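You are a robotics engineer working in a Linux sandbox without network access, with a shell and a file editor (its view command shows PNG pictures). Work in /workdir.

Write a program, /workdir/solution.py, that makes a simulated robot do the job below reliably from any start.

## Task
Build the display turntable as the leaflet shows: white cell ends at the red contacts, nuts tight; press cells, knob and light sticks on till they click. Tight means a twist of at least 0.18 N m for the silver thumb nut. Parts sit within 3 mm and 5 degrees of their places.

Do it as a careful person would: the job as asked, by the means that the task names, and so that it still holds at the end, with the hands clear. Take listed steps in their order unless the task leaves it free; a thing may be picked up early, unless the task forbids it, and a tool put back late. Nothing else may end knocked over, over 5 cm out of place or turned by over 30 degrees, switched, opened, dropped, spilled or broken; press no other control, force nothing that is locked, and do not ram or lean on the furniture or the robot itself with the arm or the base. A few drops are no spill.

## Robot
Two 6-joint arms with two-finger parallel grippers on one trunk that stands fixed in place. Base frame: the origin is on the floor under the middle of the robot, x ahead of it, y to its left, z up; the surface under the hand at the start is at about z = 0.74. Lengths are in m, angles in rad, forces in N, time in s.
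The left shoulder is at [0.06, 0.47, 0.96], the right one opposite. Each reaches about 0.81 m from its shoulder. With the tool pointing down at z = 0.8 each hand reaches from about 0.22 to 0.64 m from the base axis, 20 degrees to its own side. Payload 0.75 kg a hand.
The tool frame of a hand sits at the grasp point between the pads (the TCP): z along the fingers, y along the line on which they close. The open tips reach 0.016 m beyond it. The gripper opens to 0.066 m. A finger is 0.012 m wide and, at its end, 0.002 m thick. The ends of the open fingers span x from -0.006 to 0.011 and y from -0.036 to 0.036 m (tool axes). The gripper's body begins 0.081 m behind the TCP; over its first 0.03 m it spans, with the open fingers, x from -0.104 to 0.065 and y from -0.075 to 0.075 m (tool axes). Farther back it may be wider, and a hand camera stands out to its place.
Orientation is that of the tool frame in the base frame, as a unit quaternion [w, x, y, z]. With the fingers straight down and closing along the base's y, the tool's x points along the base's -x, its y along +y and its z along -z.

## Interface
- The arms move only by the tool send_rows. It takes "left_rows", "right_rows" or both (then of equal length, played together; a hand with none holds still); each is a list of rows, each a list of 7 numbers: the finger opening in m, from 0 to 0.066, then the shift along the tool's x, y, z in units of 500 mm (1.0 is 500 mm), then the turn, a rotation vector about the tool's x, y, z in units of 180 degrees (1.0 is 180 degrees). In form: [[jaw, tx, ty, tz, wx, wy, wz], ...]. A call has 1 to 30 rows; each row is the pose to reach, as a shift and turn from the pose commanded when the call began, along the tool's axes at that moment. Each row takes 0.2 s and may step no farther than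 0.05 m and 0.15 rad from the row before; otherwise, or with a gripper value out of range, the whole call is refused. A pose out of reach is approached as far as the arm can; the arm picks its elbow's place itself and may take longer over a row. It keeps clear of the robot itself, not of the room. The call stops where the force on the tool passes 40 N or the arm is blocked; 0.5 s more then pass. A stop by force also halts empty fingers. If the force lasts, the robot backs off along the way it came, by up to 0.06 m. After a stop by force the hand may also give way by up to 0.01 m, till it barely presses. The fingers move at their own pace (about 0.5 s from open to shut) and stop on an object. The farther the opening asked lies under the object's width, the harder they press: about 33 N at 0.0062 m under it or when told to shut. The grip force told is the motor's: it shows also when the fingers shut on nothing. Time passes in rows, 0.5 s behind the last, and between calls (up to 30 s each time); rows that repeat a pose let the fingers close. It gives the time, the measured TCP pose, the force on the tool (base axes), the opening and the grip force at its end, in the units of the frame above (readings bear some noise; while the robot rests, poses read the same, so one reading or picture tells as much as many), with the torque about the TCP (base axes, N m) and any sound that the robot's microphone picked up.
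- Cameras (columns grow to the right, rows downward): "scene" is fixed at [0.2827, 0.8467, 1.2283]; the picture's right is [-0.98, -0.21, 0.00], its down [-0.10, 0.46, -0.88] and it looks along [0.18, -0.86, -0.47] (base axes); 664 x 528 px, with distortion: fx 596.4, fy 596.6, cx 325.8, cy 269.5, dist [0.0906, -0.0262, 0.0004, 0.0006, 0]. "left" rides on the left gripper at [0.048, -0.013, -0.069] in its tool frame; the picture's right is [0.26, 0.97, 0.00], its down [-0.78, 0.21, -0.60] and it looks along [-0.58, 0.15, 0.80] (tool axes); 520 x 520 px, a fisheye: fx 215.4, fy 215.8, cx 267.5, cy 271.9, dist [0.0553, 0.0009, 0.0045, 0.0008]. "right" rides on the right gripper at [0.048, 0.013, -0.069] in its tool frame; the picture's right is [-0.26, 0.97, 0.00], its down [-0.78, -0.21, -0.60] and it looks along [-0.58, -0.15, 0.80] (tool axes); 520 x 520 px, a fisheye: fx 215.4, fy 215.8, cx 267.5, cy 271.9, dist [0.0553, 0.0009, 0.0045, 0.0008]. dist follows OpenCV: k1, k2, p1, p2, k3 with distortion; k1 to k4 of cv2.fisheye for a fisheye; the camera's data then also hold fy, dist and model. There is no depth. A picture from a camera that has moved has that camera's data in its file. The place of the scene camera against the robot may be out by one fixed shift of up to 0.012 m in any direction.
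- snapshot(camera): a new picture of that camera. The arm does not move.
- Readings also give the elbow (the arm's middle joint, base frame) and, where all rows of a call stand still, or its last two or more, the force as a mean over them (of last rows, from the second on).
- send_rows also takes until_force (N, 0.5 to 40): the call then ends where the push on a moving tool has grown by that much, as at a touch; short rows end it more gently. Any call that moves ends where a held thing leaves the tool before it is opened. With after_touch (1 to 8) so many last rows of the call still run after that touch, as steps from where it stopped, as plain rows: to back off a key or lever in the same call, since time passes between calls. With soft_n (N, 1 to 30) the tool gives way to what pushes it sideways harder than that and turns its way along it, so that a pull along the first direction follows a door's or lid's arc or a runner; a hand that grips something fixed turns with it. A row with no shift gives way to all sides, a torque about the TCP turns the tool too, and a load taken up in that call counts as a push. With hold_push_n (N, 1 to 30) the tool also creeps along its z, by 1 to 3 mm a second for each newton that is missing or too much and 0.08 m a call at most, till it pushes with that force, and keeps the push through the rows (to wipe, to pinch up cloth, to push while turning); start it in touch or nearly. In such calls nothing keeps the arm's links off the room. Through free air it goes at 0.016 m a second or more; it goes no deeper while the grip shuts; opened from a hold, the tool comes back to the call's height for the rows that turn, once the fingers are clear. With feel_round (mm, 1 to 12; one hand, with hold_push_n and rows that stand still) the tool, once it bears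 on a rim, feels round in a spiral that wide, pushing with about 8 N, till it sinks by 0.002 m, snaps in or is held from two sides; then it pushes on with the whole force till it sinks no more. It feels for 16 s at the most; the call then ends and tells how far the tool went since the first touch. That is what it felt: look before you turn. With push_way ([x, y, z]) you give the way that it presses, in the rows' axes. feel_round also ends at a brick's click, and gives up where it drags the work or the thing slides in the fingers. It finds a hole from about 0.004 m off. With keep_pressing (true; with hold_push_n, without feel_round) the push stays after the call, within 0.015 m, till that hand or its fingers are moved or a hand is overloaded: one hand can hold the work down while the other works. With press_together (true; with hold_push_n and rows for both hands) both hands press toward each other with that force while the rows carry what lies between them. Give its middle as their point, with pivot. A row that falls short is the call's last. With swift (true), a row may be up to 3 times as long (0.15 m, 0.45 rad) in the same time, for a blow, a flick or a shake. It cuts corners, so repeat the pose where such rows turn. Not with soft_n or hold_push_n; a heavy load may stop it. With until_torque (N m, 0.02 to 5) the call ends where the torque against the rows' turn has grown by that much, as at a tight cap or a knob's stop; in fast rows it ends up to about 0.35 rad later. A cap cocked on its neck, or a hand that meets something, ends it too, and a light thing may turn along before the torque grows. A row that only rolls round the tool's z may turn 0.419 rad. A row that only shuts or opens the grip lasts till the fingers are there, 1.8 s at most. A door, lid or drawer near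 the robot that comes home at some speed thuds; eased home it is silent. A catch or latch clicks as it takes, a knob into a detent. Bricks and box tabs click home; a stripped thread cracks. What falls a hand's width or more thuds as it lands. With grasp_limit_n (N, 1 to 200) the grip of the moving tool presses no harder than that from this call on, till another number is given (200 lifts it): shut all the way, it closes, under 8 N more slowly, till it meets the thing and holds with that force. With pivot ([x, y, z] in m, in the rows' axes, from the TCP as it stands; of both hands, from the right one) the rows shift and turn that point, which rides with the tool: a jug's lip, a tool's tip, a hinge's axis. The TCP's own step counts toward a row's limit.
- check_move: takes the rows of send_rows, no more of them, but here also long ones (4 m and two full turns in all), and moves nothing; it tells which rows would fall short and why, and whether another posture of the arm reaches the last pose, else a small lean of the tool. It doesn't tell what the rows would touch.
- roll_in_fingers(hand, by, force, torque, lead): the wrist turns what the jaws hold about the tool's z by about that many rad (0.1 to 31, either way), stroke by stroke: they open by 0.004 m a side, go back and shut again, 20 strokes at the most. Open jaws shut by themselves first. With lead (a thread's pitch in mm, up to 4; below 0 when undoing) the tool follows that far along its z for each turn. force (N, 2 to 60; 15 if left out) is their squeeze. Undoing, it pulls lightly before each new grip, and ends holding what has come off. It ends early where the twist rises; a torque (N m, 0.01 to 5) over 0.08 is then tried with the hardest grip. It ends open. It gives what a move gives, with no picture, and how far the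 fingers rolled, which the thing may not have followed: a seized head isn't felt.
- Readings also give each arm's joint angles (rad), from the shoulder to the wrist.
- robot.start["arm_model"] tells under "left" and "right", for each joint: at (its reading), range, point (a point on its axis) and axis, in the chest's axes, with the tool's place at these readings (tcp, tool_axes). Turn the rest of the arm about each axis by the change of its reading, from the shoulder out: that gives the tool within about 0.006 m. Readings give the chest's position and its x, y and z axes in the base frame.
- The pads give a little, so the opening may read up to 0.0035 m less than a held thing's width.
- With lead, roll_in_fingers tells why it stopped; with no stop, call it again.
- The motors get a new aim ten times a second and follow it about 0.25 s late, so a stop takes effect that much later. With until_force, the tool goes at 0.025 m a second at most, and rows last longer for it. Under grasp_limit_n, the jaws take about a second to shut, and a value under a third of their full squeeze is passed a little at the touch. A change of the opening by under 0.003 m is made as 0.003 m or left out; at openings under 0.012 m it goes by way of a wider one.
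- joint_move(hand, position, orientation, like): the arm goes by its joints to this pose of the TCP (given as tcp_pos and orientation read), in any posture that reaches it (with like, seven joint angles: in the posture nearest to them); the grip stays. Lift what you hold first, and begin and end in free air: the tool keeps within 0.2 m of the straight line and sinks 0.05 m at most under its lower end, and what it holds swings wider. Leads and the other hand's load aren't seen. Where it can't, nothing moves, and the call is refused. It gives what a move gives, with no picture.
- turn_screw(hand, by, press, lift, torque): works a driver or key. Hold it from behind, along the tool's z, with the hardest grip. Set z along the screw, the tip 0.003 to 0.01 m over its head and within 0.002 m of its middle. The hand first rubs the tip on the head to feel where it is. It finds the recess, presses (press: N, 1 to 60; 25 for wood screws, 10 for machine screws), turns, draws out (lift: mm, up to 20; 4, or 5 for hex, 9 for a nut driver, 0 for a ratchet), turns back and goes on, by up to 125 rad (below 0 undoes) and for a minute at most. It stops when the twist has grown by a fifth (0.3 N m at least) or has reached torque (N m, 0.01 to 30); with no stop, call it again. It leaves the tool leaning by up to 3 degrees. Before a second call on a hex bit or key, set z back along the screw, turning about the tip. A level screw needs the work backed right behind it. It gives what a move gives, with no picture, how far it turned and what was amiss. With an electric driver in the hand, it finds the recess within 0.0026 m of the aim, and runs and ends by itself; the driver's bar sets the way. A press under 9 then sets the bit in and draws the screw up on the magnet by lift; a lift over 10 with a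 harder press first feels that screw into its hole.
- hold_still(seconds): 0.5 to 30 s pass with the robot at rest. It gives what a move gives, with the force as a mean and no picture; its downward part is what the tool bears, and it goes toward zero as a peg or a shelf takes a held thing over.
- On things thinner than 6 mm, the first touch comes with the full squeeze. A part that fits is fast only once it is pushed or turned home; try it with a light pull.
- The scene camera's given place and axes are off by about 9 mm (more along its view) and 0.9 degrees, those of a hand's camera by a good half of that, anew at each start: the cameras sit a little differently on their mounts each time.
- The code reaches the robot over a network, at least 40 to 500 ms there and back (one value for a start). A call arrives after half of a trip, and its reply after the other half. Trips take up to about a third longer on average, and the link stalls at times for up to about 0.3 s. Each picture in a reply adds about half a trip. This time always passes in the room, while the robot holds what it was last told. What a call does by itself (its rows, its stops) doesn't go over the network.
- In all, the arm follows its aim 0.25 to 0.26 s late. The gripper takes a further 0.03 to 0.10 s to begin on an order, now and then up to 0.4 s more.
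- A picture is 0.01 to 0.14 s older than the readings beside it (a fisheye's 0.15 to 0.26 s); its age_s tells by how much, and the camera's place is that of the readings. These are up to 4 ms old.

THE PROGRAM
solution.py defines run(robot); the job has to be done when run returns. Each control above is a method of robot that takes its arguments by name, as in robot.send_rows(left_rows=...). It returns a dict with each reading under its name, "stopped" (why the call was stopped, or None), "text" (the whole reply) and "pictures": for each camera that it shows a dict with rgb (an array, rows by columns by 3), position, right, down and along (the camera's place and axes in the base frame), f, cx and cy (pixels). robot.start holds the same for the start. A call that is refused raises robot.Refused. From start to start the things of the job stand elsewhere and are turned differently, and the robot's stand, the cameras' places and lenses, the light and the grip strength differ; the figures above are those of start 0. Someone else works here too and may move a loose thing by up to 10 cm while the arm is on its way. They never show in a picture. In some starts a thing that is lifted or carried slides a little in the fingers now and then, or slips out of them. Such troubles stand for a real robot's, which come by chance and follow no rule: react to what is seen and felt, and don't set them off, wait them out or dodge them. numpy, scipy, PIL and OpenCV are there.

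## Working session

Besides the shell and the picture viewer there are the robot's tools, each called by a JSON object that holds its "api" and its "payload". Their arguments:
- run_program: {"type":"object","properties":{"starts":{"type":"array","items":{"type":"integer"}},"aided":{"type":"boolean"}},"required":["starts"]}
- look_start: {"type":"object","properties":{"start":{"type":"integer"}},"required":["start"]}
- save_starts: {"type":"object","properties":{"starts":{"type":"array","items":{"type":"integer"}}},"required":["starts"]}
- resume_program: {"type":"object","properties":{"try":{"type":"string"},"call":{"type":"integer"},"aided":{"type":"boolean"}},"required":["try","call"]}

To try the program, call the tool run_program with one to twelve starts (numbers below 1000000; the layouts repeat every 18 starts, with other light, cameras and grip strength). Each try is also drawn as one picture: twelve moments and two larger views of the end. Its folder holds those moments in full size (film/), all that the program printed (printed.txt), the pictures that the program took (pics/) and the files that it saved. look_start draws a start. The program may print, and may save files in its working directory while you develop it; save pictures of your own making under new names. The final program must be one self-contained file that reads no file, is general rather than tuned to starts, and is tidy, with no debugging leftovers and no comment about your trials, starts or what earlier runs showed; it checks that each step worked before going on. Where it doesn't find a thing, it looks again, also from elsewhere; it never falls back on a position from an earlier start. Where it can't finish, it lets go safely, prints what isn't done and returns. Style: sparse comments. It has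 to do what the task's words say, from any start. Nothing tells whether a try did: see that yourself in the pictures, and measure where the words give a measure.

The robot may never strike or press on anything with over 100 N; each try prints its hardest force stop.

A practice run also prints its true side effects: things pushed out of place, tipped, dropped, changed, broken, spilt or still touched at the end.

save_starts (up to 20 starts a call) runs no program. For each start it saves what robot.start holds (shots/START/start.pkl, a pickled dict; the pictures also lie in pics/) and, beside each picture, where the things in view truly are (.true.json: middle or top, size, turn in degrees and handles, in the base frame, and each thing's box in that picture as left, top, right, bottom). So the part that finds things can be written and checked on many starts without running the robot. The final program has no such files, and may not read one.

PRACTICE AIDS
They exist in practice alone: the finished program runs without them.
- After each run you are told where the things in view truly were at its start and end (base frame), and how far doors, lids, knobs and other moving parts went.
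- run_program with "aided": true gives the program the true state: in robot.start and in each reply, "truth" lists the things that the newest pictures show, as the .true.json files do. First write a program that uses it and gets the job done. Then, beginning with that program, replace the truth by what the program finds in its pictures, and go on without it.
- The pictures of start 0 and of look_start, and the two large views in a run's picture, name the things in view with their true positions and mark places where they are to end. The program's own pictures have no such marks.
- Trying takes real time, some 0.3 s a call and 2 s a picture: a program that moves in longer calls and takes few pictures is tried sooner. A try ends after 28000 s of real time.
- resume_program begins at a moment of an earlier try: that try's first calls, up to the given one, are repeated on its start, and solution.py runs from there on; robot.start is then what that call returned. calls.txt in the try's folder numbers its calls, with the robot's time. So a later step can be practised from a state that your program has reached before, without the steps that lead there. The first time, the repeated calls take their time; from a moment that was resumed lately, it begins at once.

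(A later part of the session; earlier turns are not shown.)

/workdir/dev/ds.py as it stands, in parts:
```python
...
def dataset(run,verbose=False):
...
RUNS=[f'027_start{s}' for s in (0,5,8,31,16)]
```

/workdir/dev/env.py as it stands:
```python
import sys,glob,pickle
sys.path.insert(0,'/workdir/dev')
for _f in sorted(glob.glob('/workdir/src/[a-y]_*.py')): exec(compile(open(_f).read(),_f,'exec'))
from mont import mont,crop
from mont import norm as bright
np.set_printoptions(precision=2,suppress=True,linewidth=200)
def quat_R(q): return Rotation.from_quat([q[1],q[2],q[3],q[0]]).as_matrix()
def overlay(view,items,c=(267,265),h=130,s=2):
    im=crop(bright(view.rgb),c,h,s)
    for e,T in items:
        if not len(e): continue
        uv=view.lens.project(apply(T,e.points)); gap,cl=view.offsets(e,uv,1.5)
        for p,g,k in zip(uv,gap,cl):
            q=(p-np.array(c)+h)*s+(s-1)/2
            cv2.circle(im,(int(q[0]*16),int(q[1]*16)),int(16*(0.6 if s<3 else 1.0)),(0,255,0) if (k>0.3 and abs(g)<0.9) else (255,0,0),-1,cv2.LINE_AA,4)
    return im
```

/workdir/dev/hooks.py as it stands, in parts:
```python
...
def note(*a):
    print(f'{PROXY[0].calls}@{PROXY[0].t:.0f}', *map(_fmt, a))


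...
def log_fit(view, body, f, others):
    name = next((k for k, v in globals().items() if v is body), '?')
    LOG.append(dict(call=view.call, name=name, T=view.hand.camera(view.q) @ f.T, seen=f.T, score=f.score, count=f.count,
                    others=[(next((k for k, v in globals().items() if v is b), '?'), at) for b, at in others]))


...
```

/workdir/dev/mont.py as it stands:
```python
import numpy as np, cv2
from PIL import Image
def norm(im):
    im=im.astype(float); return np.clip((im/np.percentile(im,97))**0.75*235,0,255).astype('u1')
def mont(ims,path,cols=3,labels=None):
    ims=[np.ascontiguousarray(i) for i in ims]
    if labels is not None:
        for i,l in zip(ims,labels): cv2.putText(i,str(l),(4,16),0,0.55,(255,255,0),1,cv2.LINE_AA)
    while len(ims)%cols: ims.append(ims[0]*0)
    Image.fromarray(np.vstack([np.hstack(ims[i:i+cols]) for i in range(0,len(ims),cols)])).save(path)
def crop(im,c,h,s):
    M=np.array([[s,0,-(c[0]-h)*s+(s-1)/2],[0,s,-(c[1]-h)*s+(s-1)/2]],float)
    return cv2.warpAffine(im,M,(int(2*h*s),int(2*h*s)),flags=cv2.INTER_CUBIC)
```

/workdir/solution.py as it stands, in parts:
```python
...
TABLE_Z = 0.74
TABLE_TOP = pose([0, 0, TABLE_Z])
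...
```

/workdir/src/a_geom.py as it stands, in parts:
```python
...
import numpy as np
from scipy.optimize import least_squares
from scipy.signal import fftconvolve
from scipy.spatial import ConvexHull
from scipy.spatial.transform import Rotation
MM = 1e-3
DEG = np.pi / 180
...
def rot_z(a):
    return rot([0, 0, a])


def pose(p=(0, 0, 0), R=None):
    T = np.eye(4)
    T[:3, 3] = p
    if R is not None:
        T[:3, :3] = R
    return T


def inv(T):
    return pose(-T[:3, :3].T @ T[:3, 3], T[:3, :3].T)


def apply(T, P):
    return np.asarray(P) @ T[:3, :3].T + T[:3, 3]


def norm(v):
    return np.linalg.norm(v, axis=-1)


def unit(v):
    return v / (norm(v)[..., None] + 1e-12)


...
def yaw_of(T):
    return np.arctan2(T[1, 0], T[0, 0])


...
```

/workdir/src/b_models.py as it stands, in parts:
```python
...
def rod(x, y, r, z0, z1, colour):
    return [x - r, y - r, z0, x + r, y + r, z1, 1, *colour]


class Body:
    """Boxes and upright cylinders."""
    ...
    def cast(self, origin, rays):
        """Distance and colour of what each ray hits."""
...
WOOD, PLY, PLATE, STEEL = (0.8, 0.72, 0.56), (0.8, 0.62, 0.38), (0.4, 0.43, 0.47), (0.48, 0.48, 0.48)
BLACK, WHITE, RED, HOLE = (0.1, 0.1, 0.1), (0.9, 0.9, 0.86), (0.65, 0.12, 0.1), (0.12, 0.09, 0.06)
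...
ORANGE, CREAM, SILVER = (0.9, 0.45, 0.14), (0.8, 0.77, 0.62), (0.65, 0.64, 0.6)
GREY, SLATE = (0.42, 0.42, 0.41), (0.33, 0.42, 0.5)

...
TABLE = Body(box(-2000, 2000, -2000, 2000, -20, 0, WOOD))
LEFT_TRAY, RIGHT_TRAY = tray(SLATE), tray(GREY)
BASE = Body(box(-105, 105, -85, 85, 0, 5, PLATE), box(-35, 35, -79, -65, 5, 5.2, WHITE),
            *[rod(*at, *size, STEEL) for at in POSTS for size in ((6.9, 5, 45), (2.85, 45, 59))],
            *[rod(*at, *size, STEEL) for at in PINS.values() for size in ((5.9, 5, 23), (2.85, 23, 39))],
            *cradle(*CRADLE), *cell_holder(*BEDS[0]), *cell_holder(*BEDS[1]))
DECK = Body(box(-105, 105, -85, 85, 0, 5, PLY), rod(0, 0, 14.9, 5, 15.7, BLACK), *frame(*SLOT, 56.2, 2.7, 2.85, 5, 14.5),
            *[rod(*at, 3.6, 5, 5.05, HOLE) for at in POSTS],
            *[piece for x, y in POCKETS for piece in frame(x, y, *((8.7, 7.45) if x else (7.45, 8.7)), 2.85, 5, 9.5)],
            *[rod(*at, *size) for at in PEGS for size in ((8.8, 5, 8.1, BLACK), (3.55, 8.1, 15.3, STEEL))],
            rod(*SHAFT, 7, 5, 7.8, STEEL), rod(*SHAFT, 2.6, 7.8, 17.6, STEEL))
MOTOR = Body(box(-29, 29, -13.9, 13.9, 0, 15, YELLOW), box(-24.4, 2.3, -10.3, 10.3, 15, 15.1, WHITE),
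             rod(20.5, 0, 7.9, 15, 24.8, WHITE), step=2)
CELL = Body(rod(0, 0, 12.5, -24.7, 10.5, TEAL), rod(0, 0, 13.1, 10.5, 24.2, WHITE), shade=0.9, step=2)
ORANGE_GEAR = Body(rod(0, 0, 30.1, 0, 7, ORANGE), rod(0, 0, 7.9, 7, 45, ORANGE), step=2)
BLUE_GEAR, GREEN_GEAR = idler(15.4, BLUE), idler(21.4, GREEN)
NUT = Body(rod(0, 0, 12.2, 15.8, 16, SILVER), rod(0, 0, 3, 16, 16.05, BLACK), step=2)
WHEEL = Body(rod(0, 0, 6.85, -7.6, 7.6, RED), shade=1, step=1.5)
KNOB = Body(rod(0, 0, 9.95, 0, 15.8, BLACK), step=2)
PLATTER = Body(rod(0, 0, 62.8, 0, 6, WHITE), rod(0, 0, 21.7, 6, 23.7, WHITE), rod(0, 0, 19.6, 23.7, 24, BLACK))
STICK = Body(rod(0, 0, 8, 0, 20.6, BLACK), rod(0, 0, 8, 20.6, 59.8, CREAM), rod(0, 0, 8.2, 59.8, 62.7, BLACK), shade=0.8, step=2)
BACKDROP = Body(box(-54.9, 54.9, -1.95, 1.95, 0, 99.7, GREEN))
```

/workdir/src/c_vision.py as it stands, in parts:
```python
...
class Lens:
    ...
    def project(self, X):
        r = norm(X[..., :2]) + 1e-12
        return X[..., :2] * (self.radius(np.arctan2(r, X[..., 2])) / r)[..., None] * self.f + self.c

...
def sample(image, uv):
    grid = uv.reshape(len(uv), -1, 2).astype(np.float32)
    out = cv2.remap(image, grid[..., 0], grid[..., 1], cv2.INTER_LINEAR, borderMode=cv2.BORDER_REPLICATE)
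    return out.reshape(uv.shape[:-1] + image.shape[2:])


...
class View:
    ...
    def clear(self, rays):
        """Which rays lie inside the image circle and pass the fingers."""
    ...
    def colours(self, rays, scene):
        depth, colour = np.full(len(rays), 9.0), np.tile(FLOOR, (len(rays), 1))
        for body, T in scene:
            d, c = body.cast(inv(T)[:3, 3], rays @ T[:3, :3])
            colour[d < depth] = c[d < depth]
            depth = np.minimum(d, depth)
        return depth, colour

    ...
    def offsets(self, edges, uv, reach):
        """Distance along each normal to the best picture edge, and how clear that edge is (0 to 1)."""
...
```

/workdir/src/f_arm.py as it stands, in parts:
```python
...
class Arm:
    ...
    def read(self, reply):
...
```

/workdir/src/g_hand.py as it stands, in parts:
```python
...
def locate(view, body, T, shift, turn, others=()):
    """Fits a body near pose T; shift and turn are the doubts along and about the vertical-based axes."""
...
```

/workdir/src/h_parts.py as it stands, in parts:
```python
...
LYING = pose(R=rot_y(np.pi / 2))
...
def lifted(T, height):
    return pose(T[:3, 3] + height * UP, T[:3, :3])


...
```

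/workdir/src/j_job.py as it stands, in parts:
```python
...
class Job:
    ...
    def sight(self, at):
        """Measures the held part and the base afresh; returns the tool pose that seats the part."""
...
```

View /workdir/dev/m1.png

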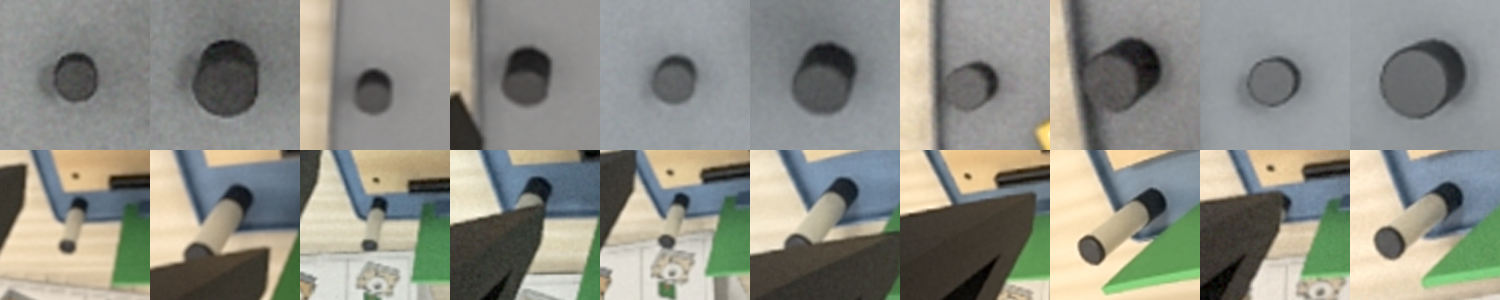

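```bash
cd /workdir && cp -r src /tmp/src_ctx3 && python3 - <<'E'
p='/workdir/dev/env.py'; s=open(p).read()
s=s.replace("for _f in sorted(glob.glob('/workdir/src/[a-y]_*.py')): exec(compile(open(_f).read(),_f,'exec'))",
"open('/tmp/all_src.py','w').write(''.join(open(_f).read() for _f in sorted(glob.glob('/workdir/src/[a-y]_*.py')))); exec(compile(open('/tmp/all_src.py').read(),'/tmp/all_src.py','exec'))\ndef note(*a): pass\ndef log_fit(*a): pass")
open(p,'w').write(s)
p='/workdir/src/b_models.py'; s=open(p).read()
s=s.replace("KNOB = Body(rod(0, 0, 9.95, 0, 15.8, BLACK), step=2)","KNOB = Body(rod(0, 0, 9.95, 0, 15.8, GLOSS), shade=0.5, step=2)")
s=s.replace("rod(0, 0, 8.2, 59.8, 62.7, BLACK)","rod(0, 0, 8.2, 59.8, 62.7, GLOSS)").replace("rod(0, 0, 19.6, 23.7, 24, BLACK)","rod(0, 0, 19.6, 23.7, 24, GLOSS)")
s=s.replace("GREY, SLATE = (0.42, 0.42, 0.41), (0.33, 0.42, 0.5)","GREY, SLATE, GLOSS = (0.42, 0.42, 0.41), (0.33, 0.42, 0.5), (0.2, 0.2, 0.2)")
open(p,'w').write(s)
p='/workdir/src/a_geom.py'; s=open(p).read()
s=s.replace("from scipy.signal import fftconvolve\n","").replace("from scipy.optimize","from scipy import fft\nfrom scipy.optimize")
open(p,'w').write(s)
E
cat > src/g_spot.py <<'E'


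# ---------------------------------------------------------------- finding things

TONES = np.array([[0.33, 0.34, 0.33], [1.5, -1.5, 0.0], [0.6, 0.6, -1.2]], np.float32)


def tones(rgb):
    """Logarithmic brightness and colour, in which light and colour cast are mere offsets."""
    return np.log(np.asarray(rgb, np.float32) + 0.08) @ TONES.T


def lattice(centre, count, step, z):
    ticks = np.arange(-count, count + 1) * step
    return np.stack(np.broadcast_arrays(centre[0] + ticks[:, None], centre[1] + ticks, z), -1)


def open_pixels(view, known):
    """Where the picture shows neither the fingers nor one of the known bodies."""
    height, width = view.rgb.shape[:2]
    rays = view.lens.rays(np.stack(np.meshgrid(np.arange(0.5, width, 2), np.arange(0.5, height, 2)), -1).reshape(-1, 2))
    free, back = view.clear(rays), inv(view.hand.camera(view.q))
    for body, T in known:
        corners = unit(apply(back @ T, body.corners()))
        middle = unit(corners.mean(0))
        near = np.flatnonzero(free & (rays @ middle > (corners @ middle).min()))
        free[near] = body.cast(inv(back @ T)[:3, 3], rays[near] @ (back @ T)[:3, :3])[0] == 9
    free = cv2.erode(free.reshape(height // 2, width // 2).astype(np.float32), np.ones((3, 3)))
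    return cv2.resize(free, (width, height))


def spectra(values, weight, shape):
    layers = np.dstack([np.ones(weight.shape), (values ** 2).sum(-1), values]) * weight[..., None]
    return fft.rfft2(layers.transpose(2, 0, 1).astype(np.float32), shape)


def likeness(image, pattern, window, shape, places):
    """How well the pattern matches at each place (1 at best), over the part of its window that is in sight."""
    a, b = image, spectra(pattern, window, shape).conj()
    products = np.array([a[0] * b[0], a[1] * b[0] + a[0] * b[1], (a[2:] * b[2:]).sum(0), *(a[2:] * b[0]), *(a[0] * b[2:])])
    count, squares, shared, *sums = fft.irfft2(products, shape)[:, :places, :places]
    count, sums = np.maximum(count, 1), np.array(sums)
    spread = squares - (sums ** 2).sum(0) / count
    shared = shared - (sums[:3] * sums[3:]).sum(0) / count
    return 2 * shared / (spread + 0.01 * count) * np.clip(3 * count / window.sum() - 0.6, 0, 1)


def spot(view, body, rests, grounds, centre, reach, known=()):
    """Likely poses of a body within reach of centre, best first, each with its likeness.

    rests are its possible poses over the origin, grounds the colours that it may lie on."""
    camera, free = view.hand.camera(view.q), open_pixels(view, known)
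    eye, corners = camera[:3, 3], apply(rests[0], body.corners())
    z, rise, radius = corners[:, 2].mean(), np.ptp(corners[:, 2]) / 2, norm(corners[:, :2]).max()
    step = max(radius / 16, rise / 12, 1.2 * MM)
    blur = max(0.4 * step * view.lens.f[0] / norm(np.r_[centre[:2], z] - eye), 0.5)
    picture = tones(cv2.GaussianBlur(view.rgb, (0, 0), blur) * (0.75 / np.percentile(view.rgb, 92)))
    tiles = int(reach * rise / (2.2 * step * (eye[2] - z))) + 1
    half, found = int(reach / tiles / step) + 1, []
    for i, j in np.ndindex(tiles, tiles):
        middle = np.r_[centre[:2] + (2 * np.array([i, j]) + 1 - tiles) * reach / tiles, 0]
        slant = norm((middle - eye)[:2]) / (eye[2] - z)
        size = int((radius + rise * min(slant, 2)) / step) + 4
        uv = view.lens.project(apply(inv(camera), lattice(middle, half + size, step, z)))
        seen = sample(free, uv)
        if slant > 2 or seen.mean() < 0.1:
            continue
        shape, scores = [fft.next_fast_len(len(uv), True)] * 2, []
        image, rays = spectra(sample(picture, uv), seen, shape), unit(lattice(middle, size, step, z) - eye)
        for rest in rests:
            T = pose(middle) @ rest
            depth, colour = body.cast(apply(inv(T), eye), rays.reshape(-1, 3) @ T[:3, :3])
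            inside = (depth < 9).reshape(rays.shape[:2])
            window = cv2.dilate(inside.astype(np.uint8), cv2.getStructuringElement(cv2.MORPH_ELLIPSE, (9, 9)))
            patterns = [cv2.GaussianBlur(np.where(inside[..., None], colour.reshape(rays.shape), ground), (0, 0), 0.7) for ground in grounds]
            scores.append(np.max([likeness(image, tones(pattern), window, shape, 2 * half + 1) for pattern in patterns], 0))
        best, which = np.max(scores, 0), np.argmax(scores, 0)
        for a, b in np.argwhere((best > 0.25) & (best >= cv2.dilate(best, np.ones((7, 7))))):
            found.append((best[a, b], pose(middle + np.array([a - half, b - half, 0]) * step) @ rests[which[a, b]]))
    return distinct(found, radius)


def distinct(found, spacing):
    kept = []
    for score, T in sorted(found, key=lambda item: -item[0]):
        if all(norm((T - other)[:2, 3]) > spacing for _, other in kept):
            kept.append((score, T))
    return kept


def headings(T, period, step):
    """T turned about the vertical in steps over period degrees."""
    return [pose(R=rot_z(a * DEG)) @ T for a in range(0, period, step)]


def table_edge(view, y, known):
    """Where the bright table begins, along the line at y."""
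    points = lattice((0.3, y), 80, 2 * MM, TABLE_Z)[:, 60:100]
    uv = view.lens.project(apply(inv(view.hand.camera(view.q)), points))
    seen = sample(open_pixels(view, known), uv)
    level = (sample(view.rgb, uv).mean(-1) * seen).sum(1) / (seen.sum(1) + 1e-6)
    rise = np.where(np.minimum(seen.mean(1)[8:], seen.mean(1)[:-8]) > 0.3, (level[8:] - level[:-8]) / (level[8:] + 20), 0)
    steep = np.flatnonzero(rise > max(0.25, 0.6 * rise.max()))
    return points[steep[-1] + 1, 0, 0] if len(steep) else None
E
cd dev && cat > t5.py <<'E'
from ds import *
import time
F=pose([0,0,0.744])
K=dict(deck=(DECK,headings(lifted(F,.011),360,10),'l',1),backdrop=(BACKDROP,headings(F,180,15),'l',1),ltray=(LEFT_TRAY,headings(TABLE_TOP,180,6),'l',1),nut=(NUT,[F],'l',4),wheel=(WHEEL,headings(lifted(F,.007)@LYING,180,30),'l',4),stick=(STICK,[F],'l',2),
 platter=(PLATTER,[lifted(F,.01)],'r',1),orange=(ORANGE_GEAR,[F],'r',1),rtray=(RIGHT_TRAY,headings(TABLE_TOP,180,6),'r',1),motor=(MOTOR,headings(F,360,20),'r',1),blue=(BLUE_GEAR,[F],'r',1),green=(GREEN_GEAR,[F],'r',1),cell=(CELL,headings(lifted(F,.013)@LYING,360,20),'r',2),
 knob=(KNOB,[F],'r',1))
D={r:dataset(r) for r in RUNS}; known={r:[(BASE,d[2])] for r,d in D.items()}
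for name in K:
    body,rests,side,n=K[name]; t=time.time(); out=[]
    for r,(v,h,T,tr) in D.items():
        g=[SLATE if side=='l' else GREY,WOOD] if name in('stick',) else [WOOD] if name in('ltray','rtray','base') else [SLATE if side=='l' else GREY]
        c=np.array([0.48,dict(l=.3,r=-.28)[side]]); f=[]
        for k in dict(l=(36,40),r=(42,46))[side][:1 if 'tray' in name else 2]:
            f+=spot(v[k],body,rests,g,c,0.16 if 'tray' in name else 0.26,known[r])
        f=distinct(f,0.025)
        if 'tray' in name:
            x=locate(v[dict(l=36,r=42)[side]],body,f[0][1],[8,8,.3],[.1,.1,3],known[r]); out.append(f'[{x.score:.2f} {x.T[0,3]*1e3:.0f},{x.T[1,3]*1e3:.0f},{yaw_of(x.T)/DEG:.0f}]')
        else: known[r]+=[(body,T) for s,T in f[:n]]
        out.append(' '.join(f'{s:.2f}' for s,T in f[:n])+(f' /{f[n][0]:.2f}' if len(f)>n else '')+' |')
        if name in('stick','knob'): out.append(str([(T[:2,3]*1e3).round().tolist() for s,T in f[:n]]))
    print(f'{name:8s}{(time.time()-t)/5:4.1f}s',*out)
for r,(v,h,T,tr) in D.items(): print(r,[table_edge(v[k],y,known[r][:1]) for k,y in ((4,0.03),(7,0.03),(36,0.3),(42,-.3))])
E
python3 t5.py
```

```text
deck     0.6s 0.74 /0.31 | 0.78 /0.31 | 0.73 /0.31 | 0.75 /0.37 | 0.72 /0.33 |
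backdrop 2.4s 0.72 /0.34 | 0.74 /0.37 | 0.75 /0.35 | 0.68 /0.34 | 0.71 /0.37 |
ltray    0.4s [0.52 489,315,-2] 0.77 | [0.67 533,319,0] 0.79 | [0.54 474,271,3] 0.74 | [0.66 469,214,0] 0.52 | [0.67 425,266,-0] 0.54 |
nut      0.6s 0.82 0.81 0.77 0.63 /0.42 | 0.85 0.84 0.80 0.74 /0.38 | 0.77 0.76 0.71 0.71 /0.46 | 0.70 0.70 0.69 0.68 /0.34 | 0.71 0.70 0.69 0.66 /0.39 |
wheel    0.9s 0.86 0.86 0.86 0.83 /0.28 | 0.84 0.83 0.83 0.82 | 0.85 0.85 0.83 0.81 /0.31 | 0.86 0.84 0.83 0.81 | 0.85 0.84 0.82 0.81 /0.27 |
stick    0.6s 0.67 0.62 /0.58 | [[679.0, 429.0], [680.0, 180.0]] 0.64 0.62 /0.58 | [[672.0, 220.0], [721.0, 452.0]] 0.67 0.63 /0.57 | [[662.0, 383.0], [622.0, 179.0]] 0.67 0.57 /0.55 | [[554.0, 171.0], [575.0, 119.0]] 0.57 0.56 /0.56 | [[588.0, 106.0], [342.0, 250.0]]
platter  0.3s 0.77 /0.34 | 0.70 /0.40 | 0.73 /0.38 | 0.69 /0.42 | 0.74 /0.37 |
orange   0.6s 0.92 /0.37 | 0.88 /0.32 | 0.93 /0.36 | 0.93 /0.30 | 0.95 /0.35 |
rtray    0.4s [0.63 469,-262,-0] 0.68 | [0.74 555,-249,179] 0.75 | [0.52 477,-307,0] 0.70 | [0.60 440,-342,176] 0.63 | [0.80 419,-309,3] 0.66 |
motor    1.6s 0.83 /0.36 | 0.87 /0.39 | 0.85 /0.38 | 0.77 /0.31 | 0.68 /0.39 |
blue     0.6s 0.75 /0.50 | 0.79 /0.50 | 0.74 /0.49 | 0.73 /0.48 | 0.63 /0.46 |
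green    0.5s 0.87 /0.56 | 0.87 /0.54 | 0.90 /0.56 | 0.90 /0.55 | 0.87 /0.61 |
cell     2.1s 0.84 0.71 /0.38 | 0.77 0.68 /0.33 | 0.83 0.72 /0.36 | 0.82 0.78 /0.45 | 0.85 0.73 /0.46 |
knob     0.7s 0.82 /0.66 | [[432.0, -333.0]] 0.83 /0.61 | [[541.0, -353.0]] 0.82 /0.55 | [[462.0, -368.0]] 0.76 /0.65 | [[729.0, -145.0]] 0.64 /0.49 | [[387.0, -397.0]]
027_start0 [np.float64(0.26), np.float64(0.26), np.float64(0.436), np.float64(0.312)]
027_start5 [np.float64(0.318), np.float64(0.316), np.float64(0.318), np.float64(0.32)]
027_start8 [np.float64(0.262), np.float64(0.262), np.float64(0.418), np.float64(0.314)]
027_start31 [None, None, np.float64(0.376), np.float64(0.286)]
027_start16 [None, None, np.float64(0.374), None]
```

```bash
cd /workdir && python3 - <<'E'
p='/workdir/src/g_spot.py'; s=open(p).read()
a=s.index("    rise = np.where(np.minimum(seen.mean")
s=s[:a]+'''    rise = np.where(np.minimum(seen.mean(1)[6:], seen.mean(1)[:-6]) > 0.3, level[6:] - level[:-6], 0)
    return points[rise.argmax() + 3, 0, 0] if rise.max() > 0.3 * level[rise.argmax() + 6] else None
'''
s=s.replace('''def distinct(found, spacing):''','''def evidence(view, body, T, others):
    """How much better the picture is explained with the body at T than without it (1 at best)."""
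    back = inv(view.hand.camera(view.q))
    corners = view.lens.project(apply(back @ T, body.corners()))
    step = max(np.ptp(corners, axis=0).max() / 44, 1)
    uv = np.stack(np.meshgrid(*map(np.arange, corners.min(0) - 5 * step, corners.max(0) + 5 * step, (step, step))), -1)
    rays = view.lens.rays(uv).reshape(-1, 3)
    behind, without = view.colours(rays, [(other, back @ at) for other, at in ((TABLE, TABLE_TOP), *others)])
    depth, colour = view.colours(rays, [(body, back @ T)])
    inside, clear = (depth < behind).reshape(uv.shape[:2]), view.clear(rays).reshape(uv.shape[:2])
    if (inside & clear).sum() < 20:
        return 0.0
    window = clear & (cv2.dilate(inside.astype(np.uint8), np.ones((7, 7))) > 0)
    seen = sample(cv2.GaussianBlur(view.rgb, (0, 0), 0.7 * step), uv) * (0.75 / np.percentile(view.rgb, 92))
    models = np.where(inside.reshape(-1, 1), colour, without), without
    present, absent = [(tones(seen) - tones(cv2.GaussianBlur(model.reshape(seen.shape), (0, 0), 1.0)))[window].var(0).sum() for model in models]
    return 1 - (present + 0.002) / (absent + 0.002)


def distinct(found, spacing):''')
open(p,'w').write(s)
E
cd dev && cat > t6.py <<'E'
exec(open('t5.py').read().split("D={r")[0])
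D={r:dataset(r) for r in RUNS}; known={r:[(BASE,d[2])] for r,d in D.items()}; trays={}
for r,(v,h,T,tr) in D.items():
    t={x['name']:x for x in tr}; off=np.r_[T[:2,3]-t['turntable base']['centre'][:2],0]
    d=t['plywood deck']; P=pose([*d['centre'][:2],.74]+off,rot_z((d['yaw']+90)*DEG))@pose([-0.028,0,0])
    d=t['green gear']; Q=pose([*d['centre'][:2],.74]+off,rot_z((d['yaw']+90)*DEG))@pose([-0.036,-0.085,0])
    trays[r]=[(LEFT_TRAY,locate(v[36],LEFT_TRAY,P,[3,3,.3],[.1,.1,1]).T),(RIGHT_TRAY,locate(v[42],RIGHT_TRAY,Q,[3,3,.3],[.1,.1,1]).T)]
for name in K:
    if 'tray' in name: continue
    body,rests,side,n=K[name]; t=time.time(); out=[]
    for r,(v,h,T,tr) in D.items():
        g=[SLATE if side=='l' else GREY,WOOD] if name in('stick',) else [SLATE if side=='l' else GREY]
        c=trays[r][side=='r'][1][:2,3]; f=[]; info={}
        for k in dict(l=(36,40),r=(42,46))[side]:
            for s,P in spot(v[k],body,rests,g,c,0.24,known[r])[:n+(6 if name=='stick' else 2)]:
                big=name in('deck','platter')
                x=locate(v[k],body,P,[2.5,2.5,3 if big else .3],[3 if big else .2]*2+[6 if len(rests)>1 else .1],trays[r]+known[r])
                e=evidence(v[k],body,x.T,trays[r]+known[r]); f.append((e,x.T)); info[e]=(s,x.score)
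        f=distinct(f,0.025)
        known[r]+=[(body,T) for s,T in f[:n]]
        out.append(' '.join(f'{s:.2f}({info[s][1]:.1f})' for s,T in f[:n])+(f' /{f[n][0]:.2f}({info[f[n][0]][1]:.1f})' if len(f)>n else '')+' |')
        if name in('stick','knob'): out.append(str([(T[:2,3]*1e3).round().astype(int).tolist() for s,T in f[:n]]))
    print(f'{name:8s}{(time.time()-t)/5:4.1f}s',*out)
E
python3 t6.py
```

```text
deck     1.7s 0.86(0.9) /-0.57(0.0) | 0.86(1.0) /0.02(0.0) | 0.81(0.9) /-0.24(0.0) | 0.79(0.9) /-0.57(0.1) | 0.76(0.9) /-0.32(0.0) |
backdrop 2.2s 0.74(0.8) /-0.55(0.1) | 0.65(0.9) /-0.12(0.0) | 0.68(0.6) /-0.02(0.4) | 0.64(0.8) /-0.03(0.1) | 0.65(0.8) /-0.28(0.2) |
nut      1.1s 0.76(1.0) 0.75(1.0) 0.69(1.0) 0.50(1.0) /0.38(0.2) | 0.84(1.0) 0.79(1.0) 0.75(1.0) 0.62(1.0) /0.36(0.1) | 0.68(1.0) 0.65(1.0) 0.59(1.0) 0.59(1.0) /0.19(0.1) | 0.58(1.0) 0.56(1.0) 0.55(1.0) 0.54(1.0) /0.18(0.2) | 0.60(1.0) 0.57(1.0) 0.57(1.0) 0.52(1.0) /0.15(0.2) |
wheel    1.1s 0.67(1.0) 0.66(1.0) 0.63(1.0) 0.57(1.0) | 0.70(1.0) 0.70(1.0) 0.64(1.0) 0.64(1.0) | 0.64(1.0) 0.63(1.0) 0.62(1.0) 0.61(1.0) | 0.60(0.8) 0.59(0.9) 0.49(0.7) 0.42(0.9) | 0.59(0.8) 0.49(0.8) 0.45(0.7) 0.32(1.0) |
stick    1.7s 0.85(0.9) 0.82(0.9) /0.52(0.4) | [[630, 407], [626, 207]] 0.88(1.0) 0.85(1.0) /0.28(0.3) | [[672, 417], [673, 218]] 0.85(0.9) 0.83(0.8) /0.17(0.3) | [[605, 373], [614, 177]] 0.88(0.9) 0.83(0.9) /0.08(0.2) | [[572, 316], [573, 120]] 0.87(0.9) 0.83(1.0) /0.16(0.2) | [[570, 166], [568, 364]]
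platter  0.8s 0.92(1.0) /-0.56(0.1) | 0.92(0.9) /-0.09(0.1) | 0.91(1.0) /-2.14(0.1) | 0.92(0.8) /-0.64(0.2) | 0.93(0.9) /-1.98(0.1) |
orange   0.7s 0.92(1.0) /-0.98(0.1) | 0.92(1.0) /-1.12(0.1) | 0.92(0.9) /-1.29(0.1) | 0.92(0.9) /-1.83(0.1) | 0.93(1.0) /-1.14(0.1) |
motor    1.7s 0.83(0.9) /-0.45(0.2) | 0.79(0.9) /-0.97(0.3) | 0.75(0.9) /-0.59(0.2) | 0.71(0.9) /-1.54(0.2) | 0.76(0.9) /-0.56(0.2) |
blue     0.9s 0.66(1.0) /-0.23(0.2) | 0.74(0.9) /-0.33(0.1) | 0.40(0.9) /-0.36(0.1) | 0.29(0.9) /-0.41(0.1) | -0.03(0.8) /-0.40(0.1) |
green    0.7s 0.81(1.0) /-0.07(0.2) | 0.83(1.0) /-0.06(0.1) | 0.81(0.9) /0.07(0.1) | 0.82(1.0) /-0.06(0.2) | 0.78(1.0) /0.20(0.1) |
cell     2.5s 0.71(0.8) 0.03(0.8) /-2.00(0.2) | 0.40(0.8) -0.14(0.6) /-2.77(0.2) | 0.69(0.9) 0.12(0.7) /-16.88(0.2) | 0.61(0.8) 0.50(0.6) /-1.71(0.2) | 0.58(0.8) 0.32(0.6) /-1.17(0.2) |
knob     0.9s 0.88(1.0) /0.04(0.6) | [[432, -334]] 0.92(1.0) /-0.75(0.2) | [[542, -354]] 0.85(1.0) /-0.17(0.1) | [[462, -368]] 0.34(0.8) /-0.29(0.1) | [[418, -448]] 0.12(1.0) /-0.14(0.2) | [[387, -397]]
```

```bash
cd /workdir && wc -l src/*.py dev/*.py && cat dev/mk.sh
```

```text
    81 src/a_geom.py
   150 src/b_models.py
   186 src/c_vision.py
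    44 src/d_hand.py
    40 src/e_kin.py
   192 src/f_arm.py
    61 src/g_hand.py
   122 src/g_spot.py
   100 src/h_parts.py
    40 src/i_rig.py
   288 src/j_job.py
    26 dev/arm0.py
    30 dev/ba.py
    19 dev/ba_base.py
    22 dev/ba_deck.py
    33 dev/ba_parts.py
    19 dev/cam.py
    25 dev/ds.py
    18 dev/env.py
    61 dev/finger_fit.py
   213 dev/hooks.py
    24 dev/ident.py
    18 dev/j_old.py
    23 dev/kin.py
    28 dev/kit0.py
    40 dev/lib0.py
    24 dev/lv.py
    13 dev/mont.py
    21 dev/ortho.py
    15 dev/parts0.py
    16 dev/plot.py
     6 dev/pm.py
    20 dev/t1.py
    23 dev/t2.py
    19 dev/t3.py
    15 dev/t4.py
    22 dev/t5.py
    23 dev/t6.py
    10 dev/truths.py
    41 dev/x1.py
    16 dev/x2.py
     5 dev/x3.py
    15 dev/x4.py
    14 dev/x5.py
  2221 total
#!/bin/bash
# mk.sh script.py : solution.py = pieces + dev hooks + script
cd /workdir; cat src/[a-y]_*.py dev/hooks.py "$@" > solution.py; python3 -c "import ast;ast.parse(open('solution.py').read())"
```

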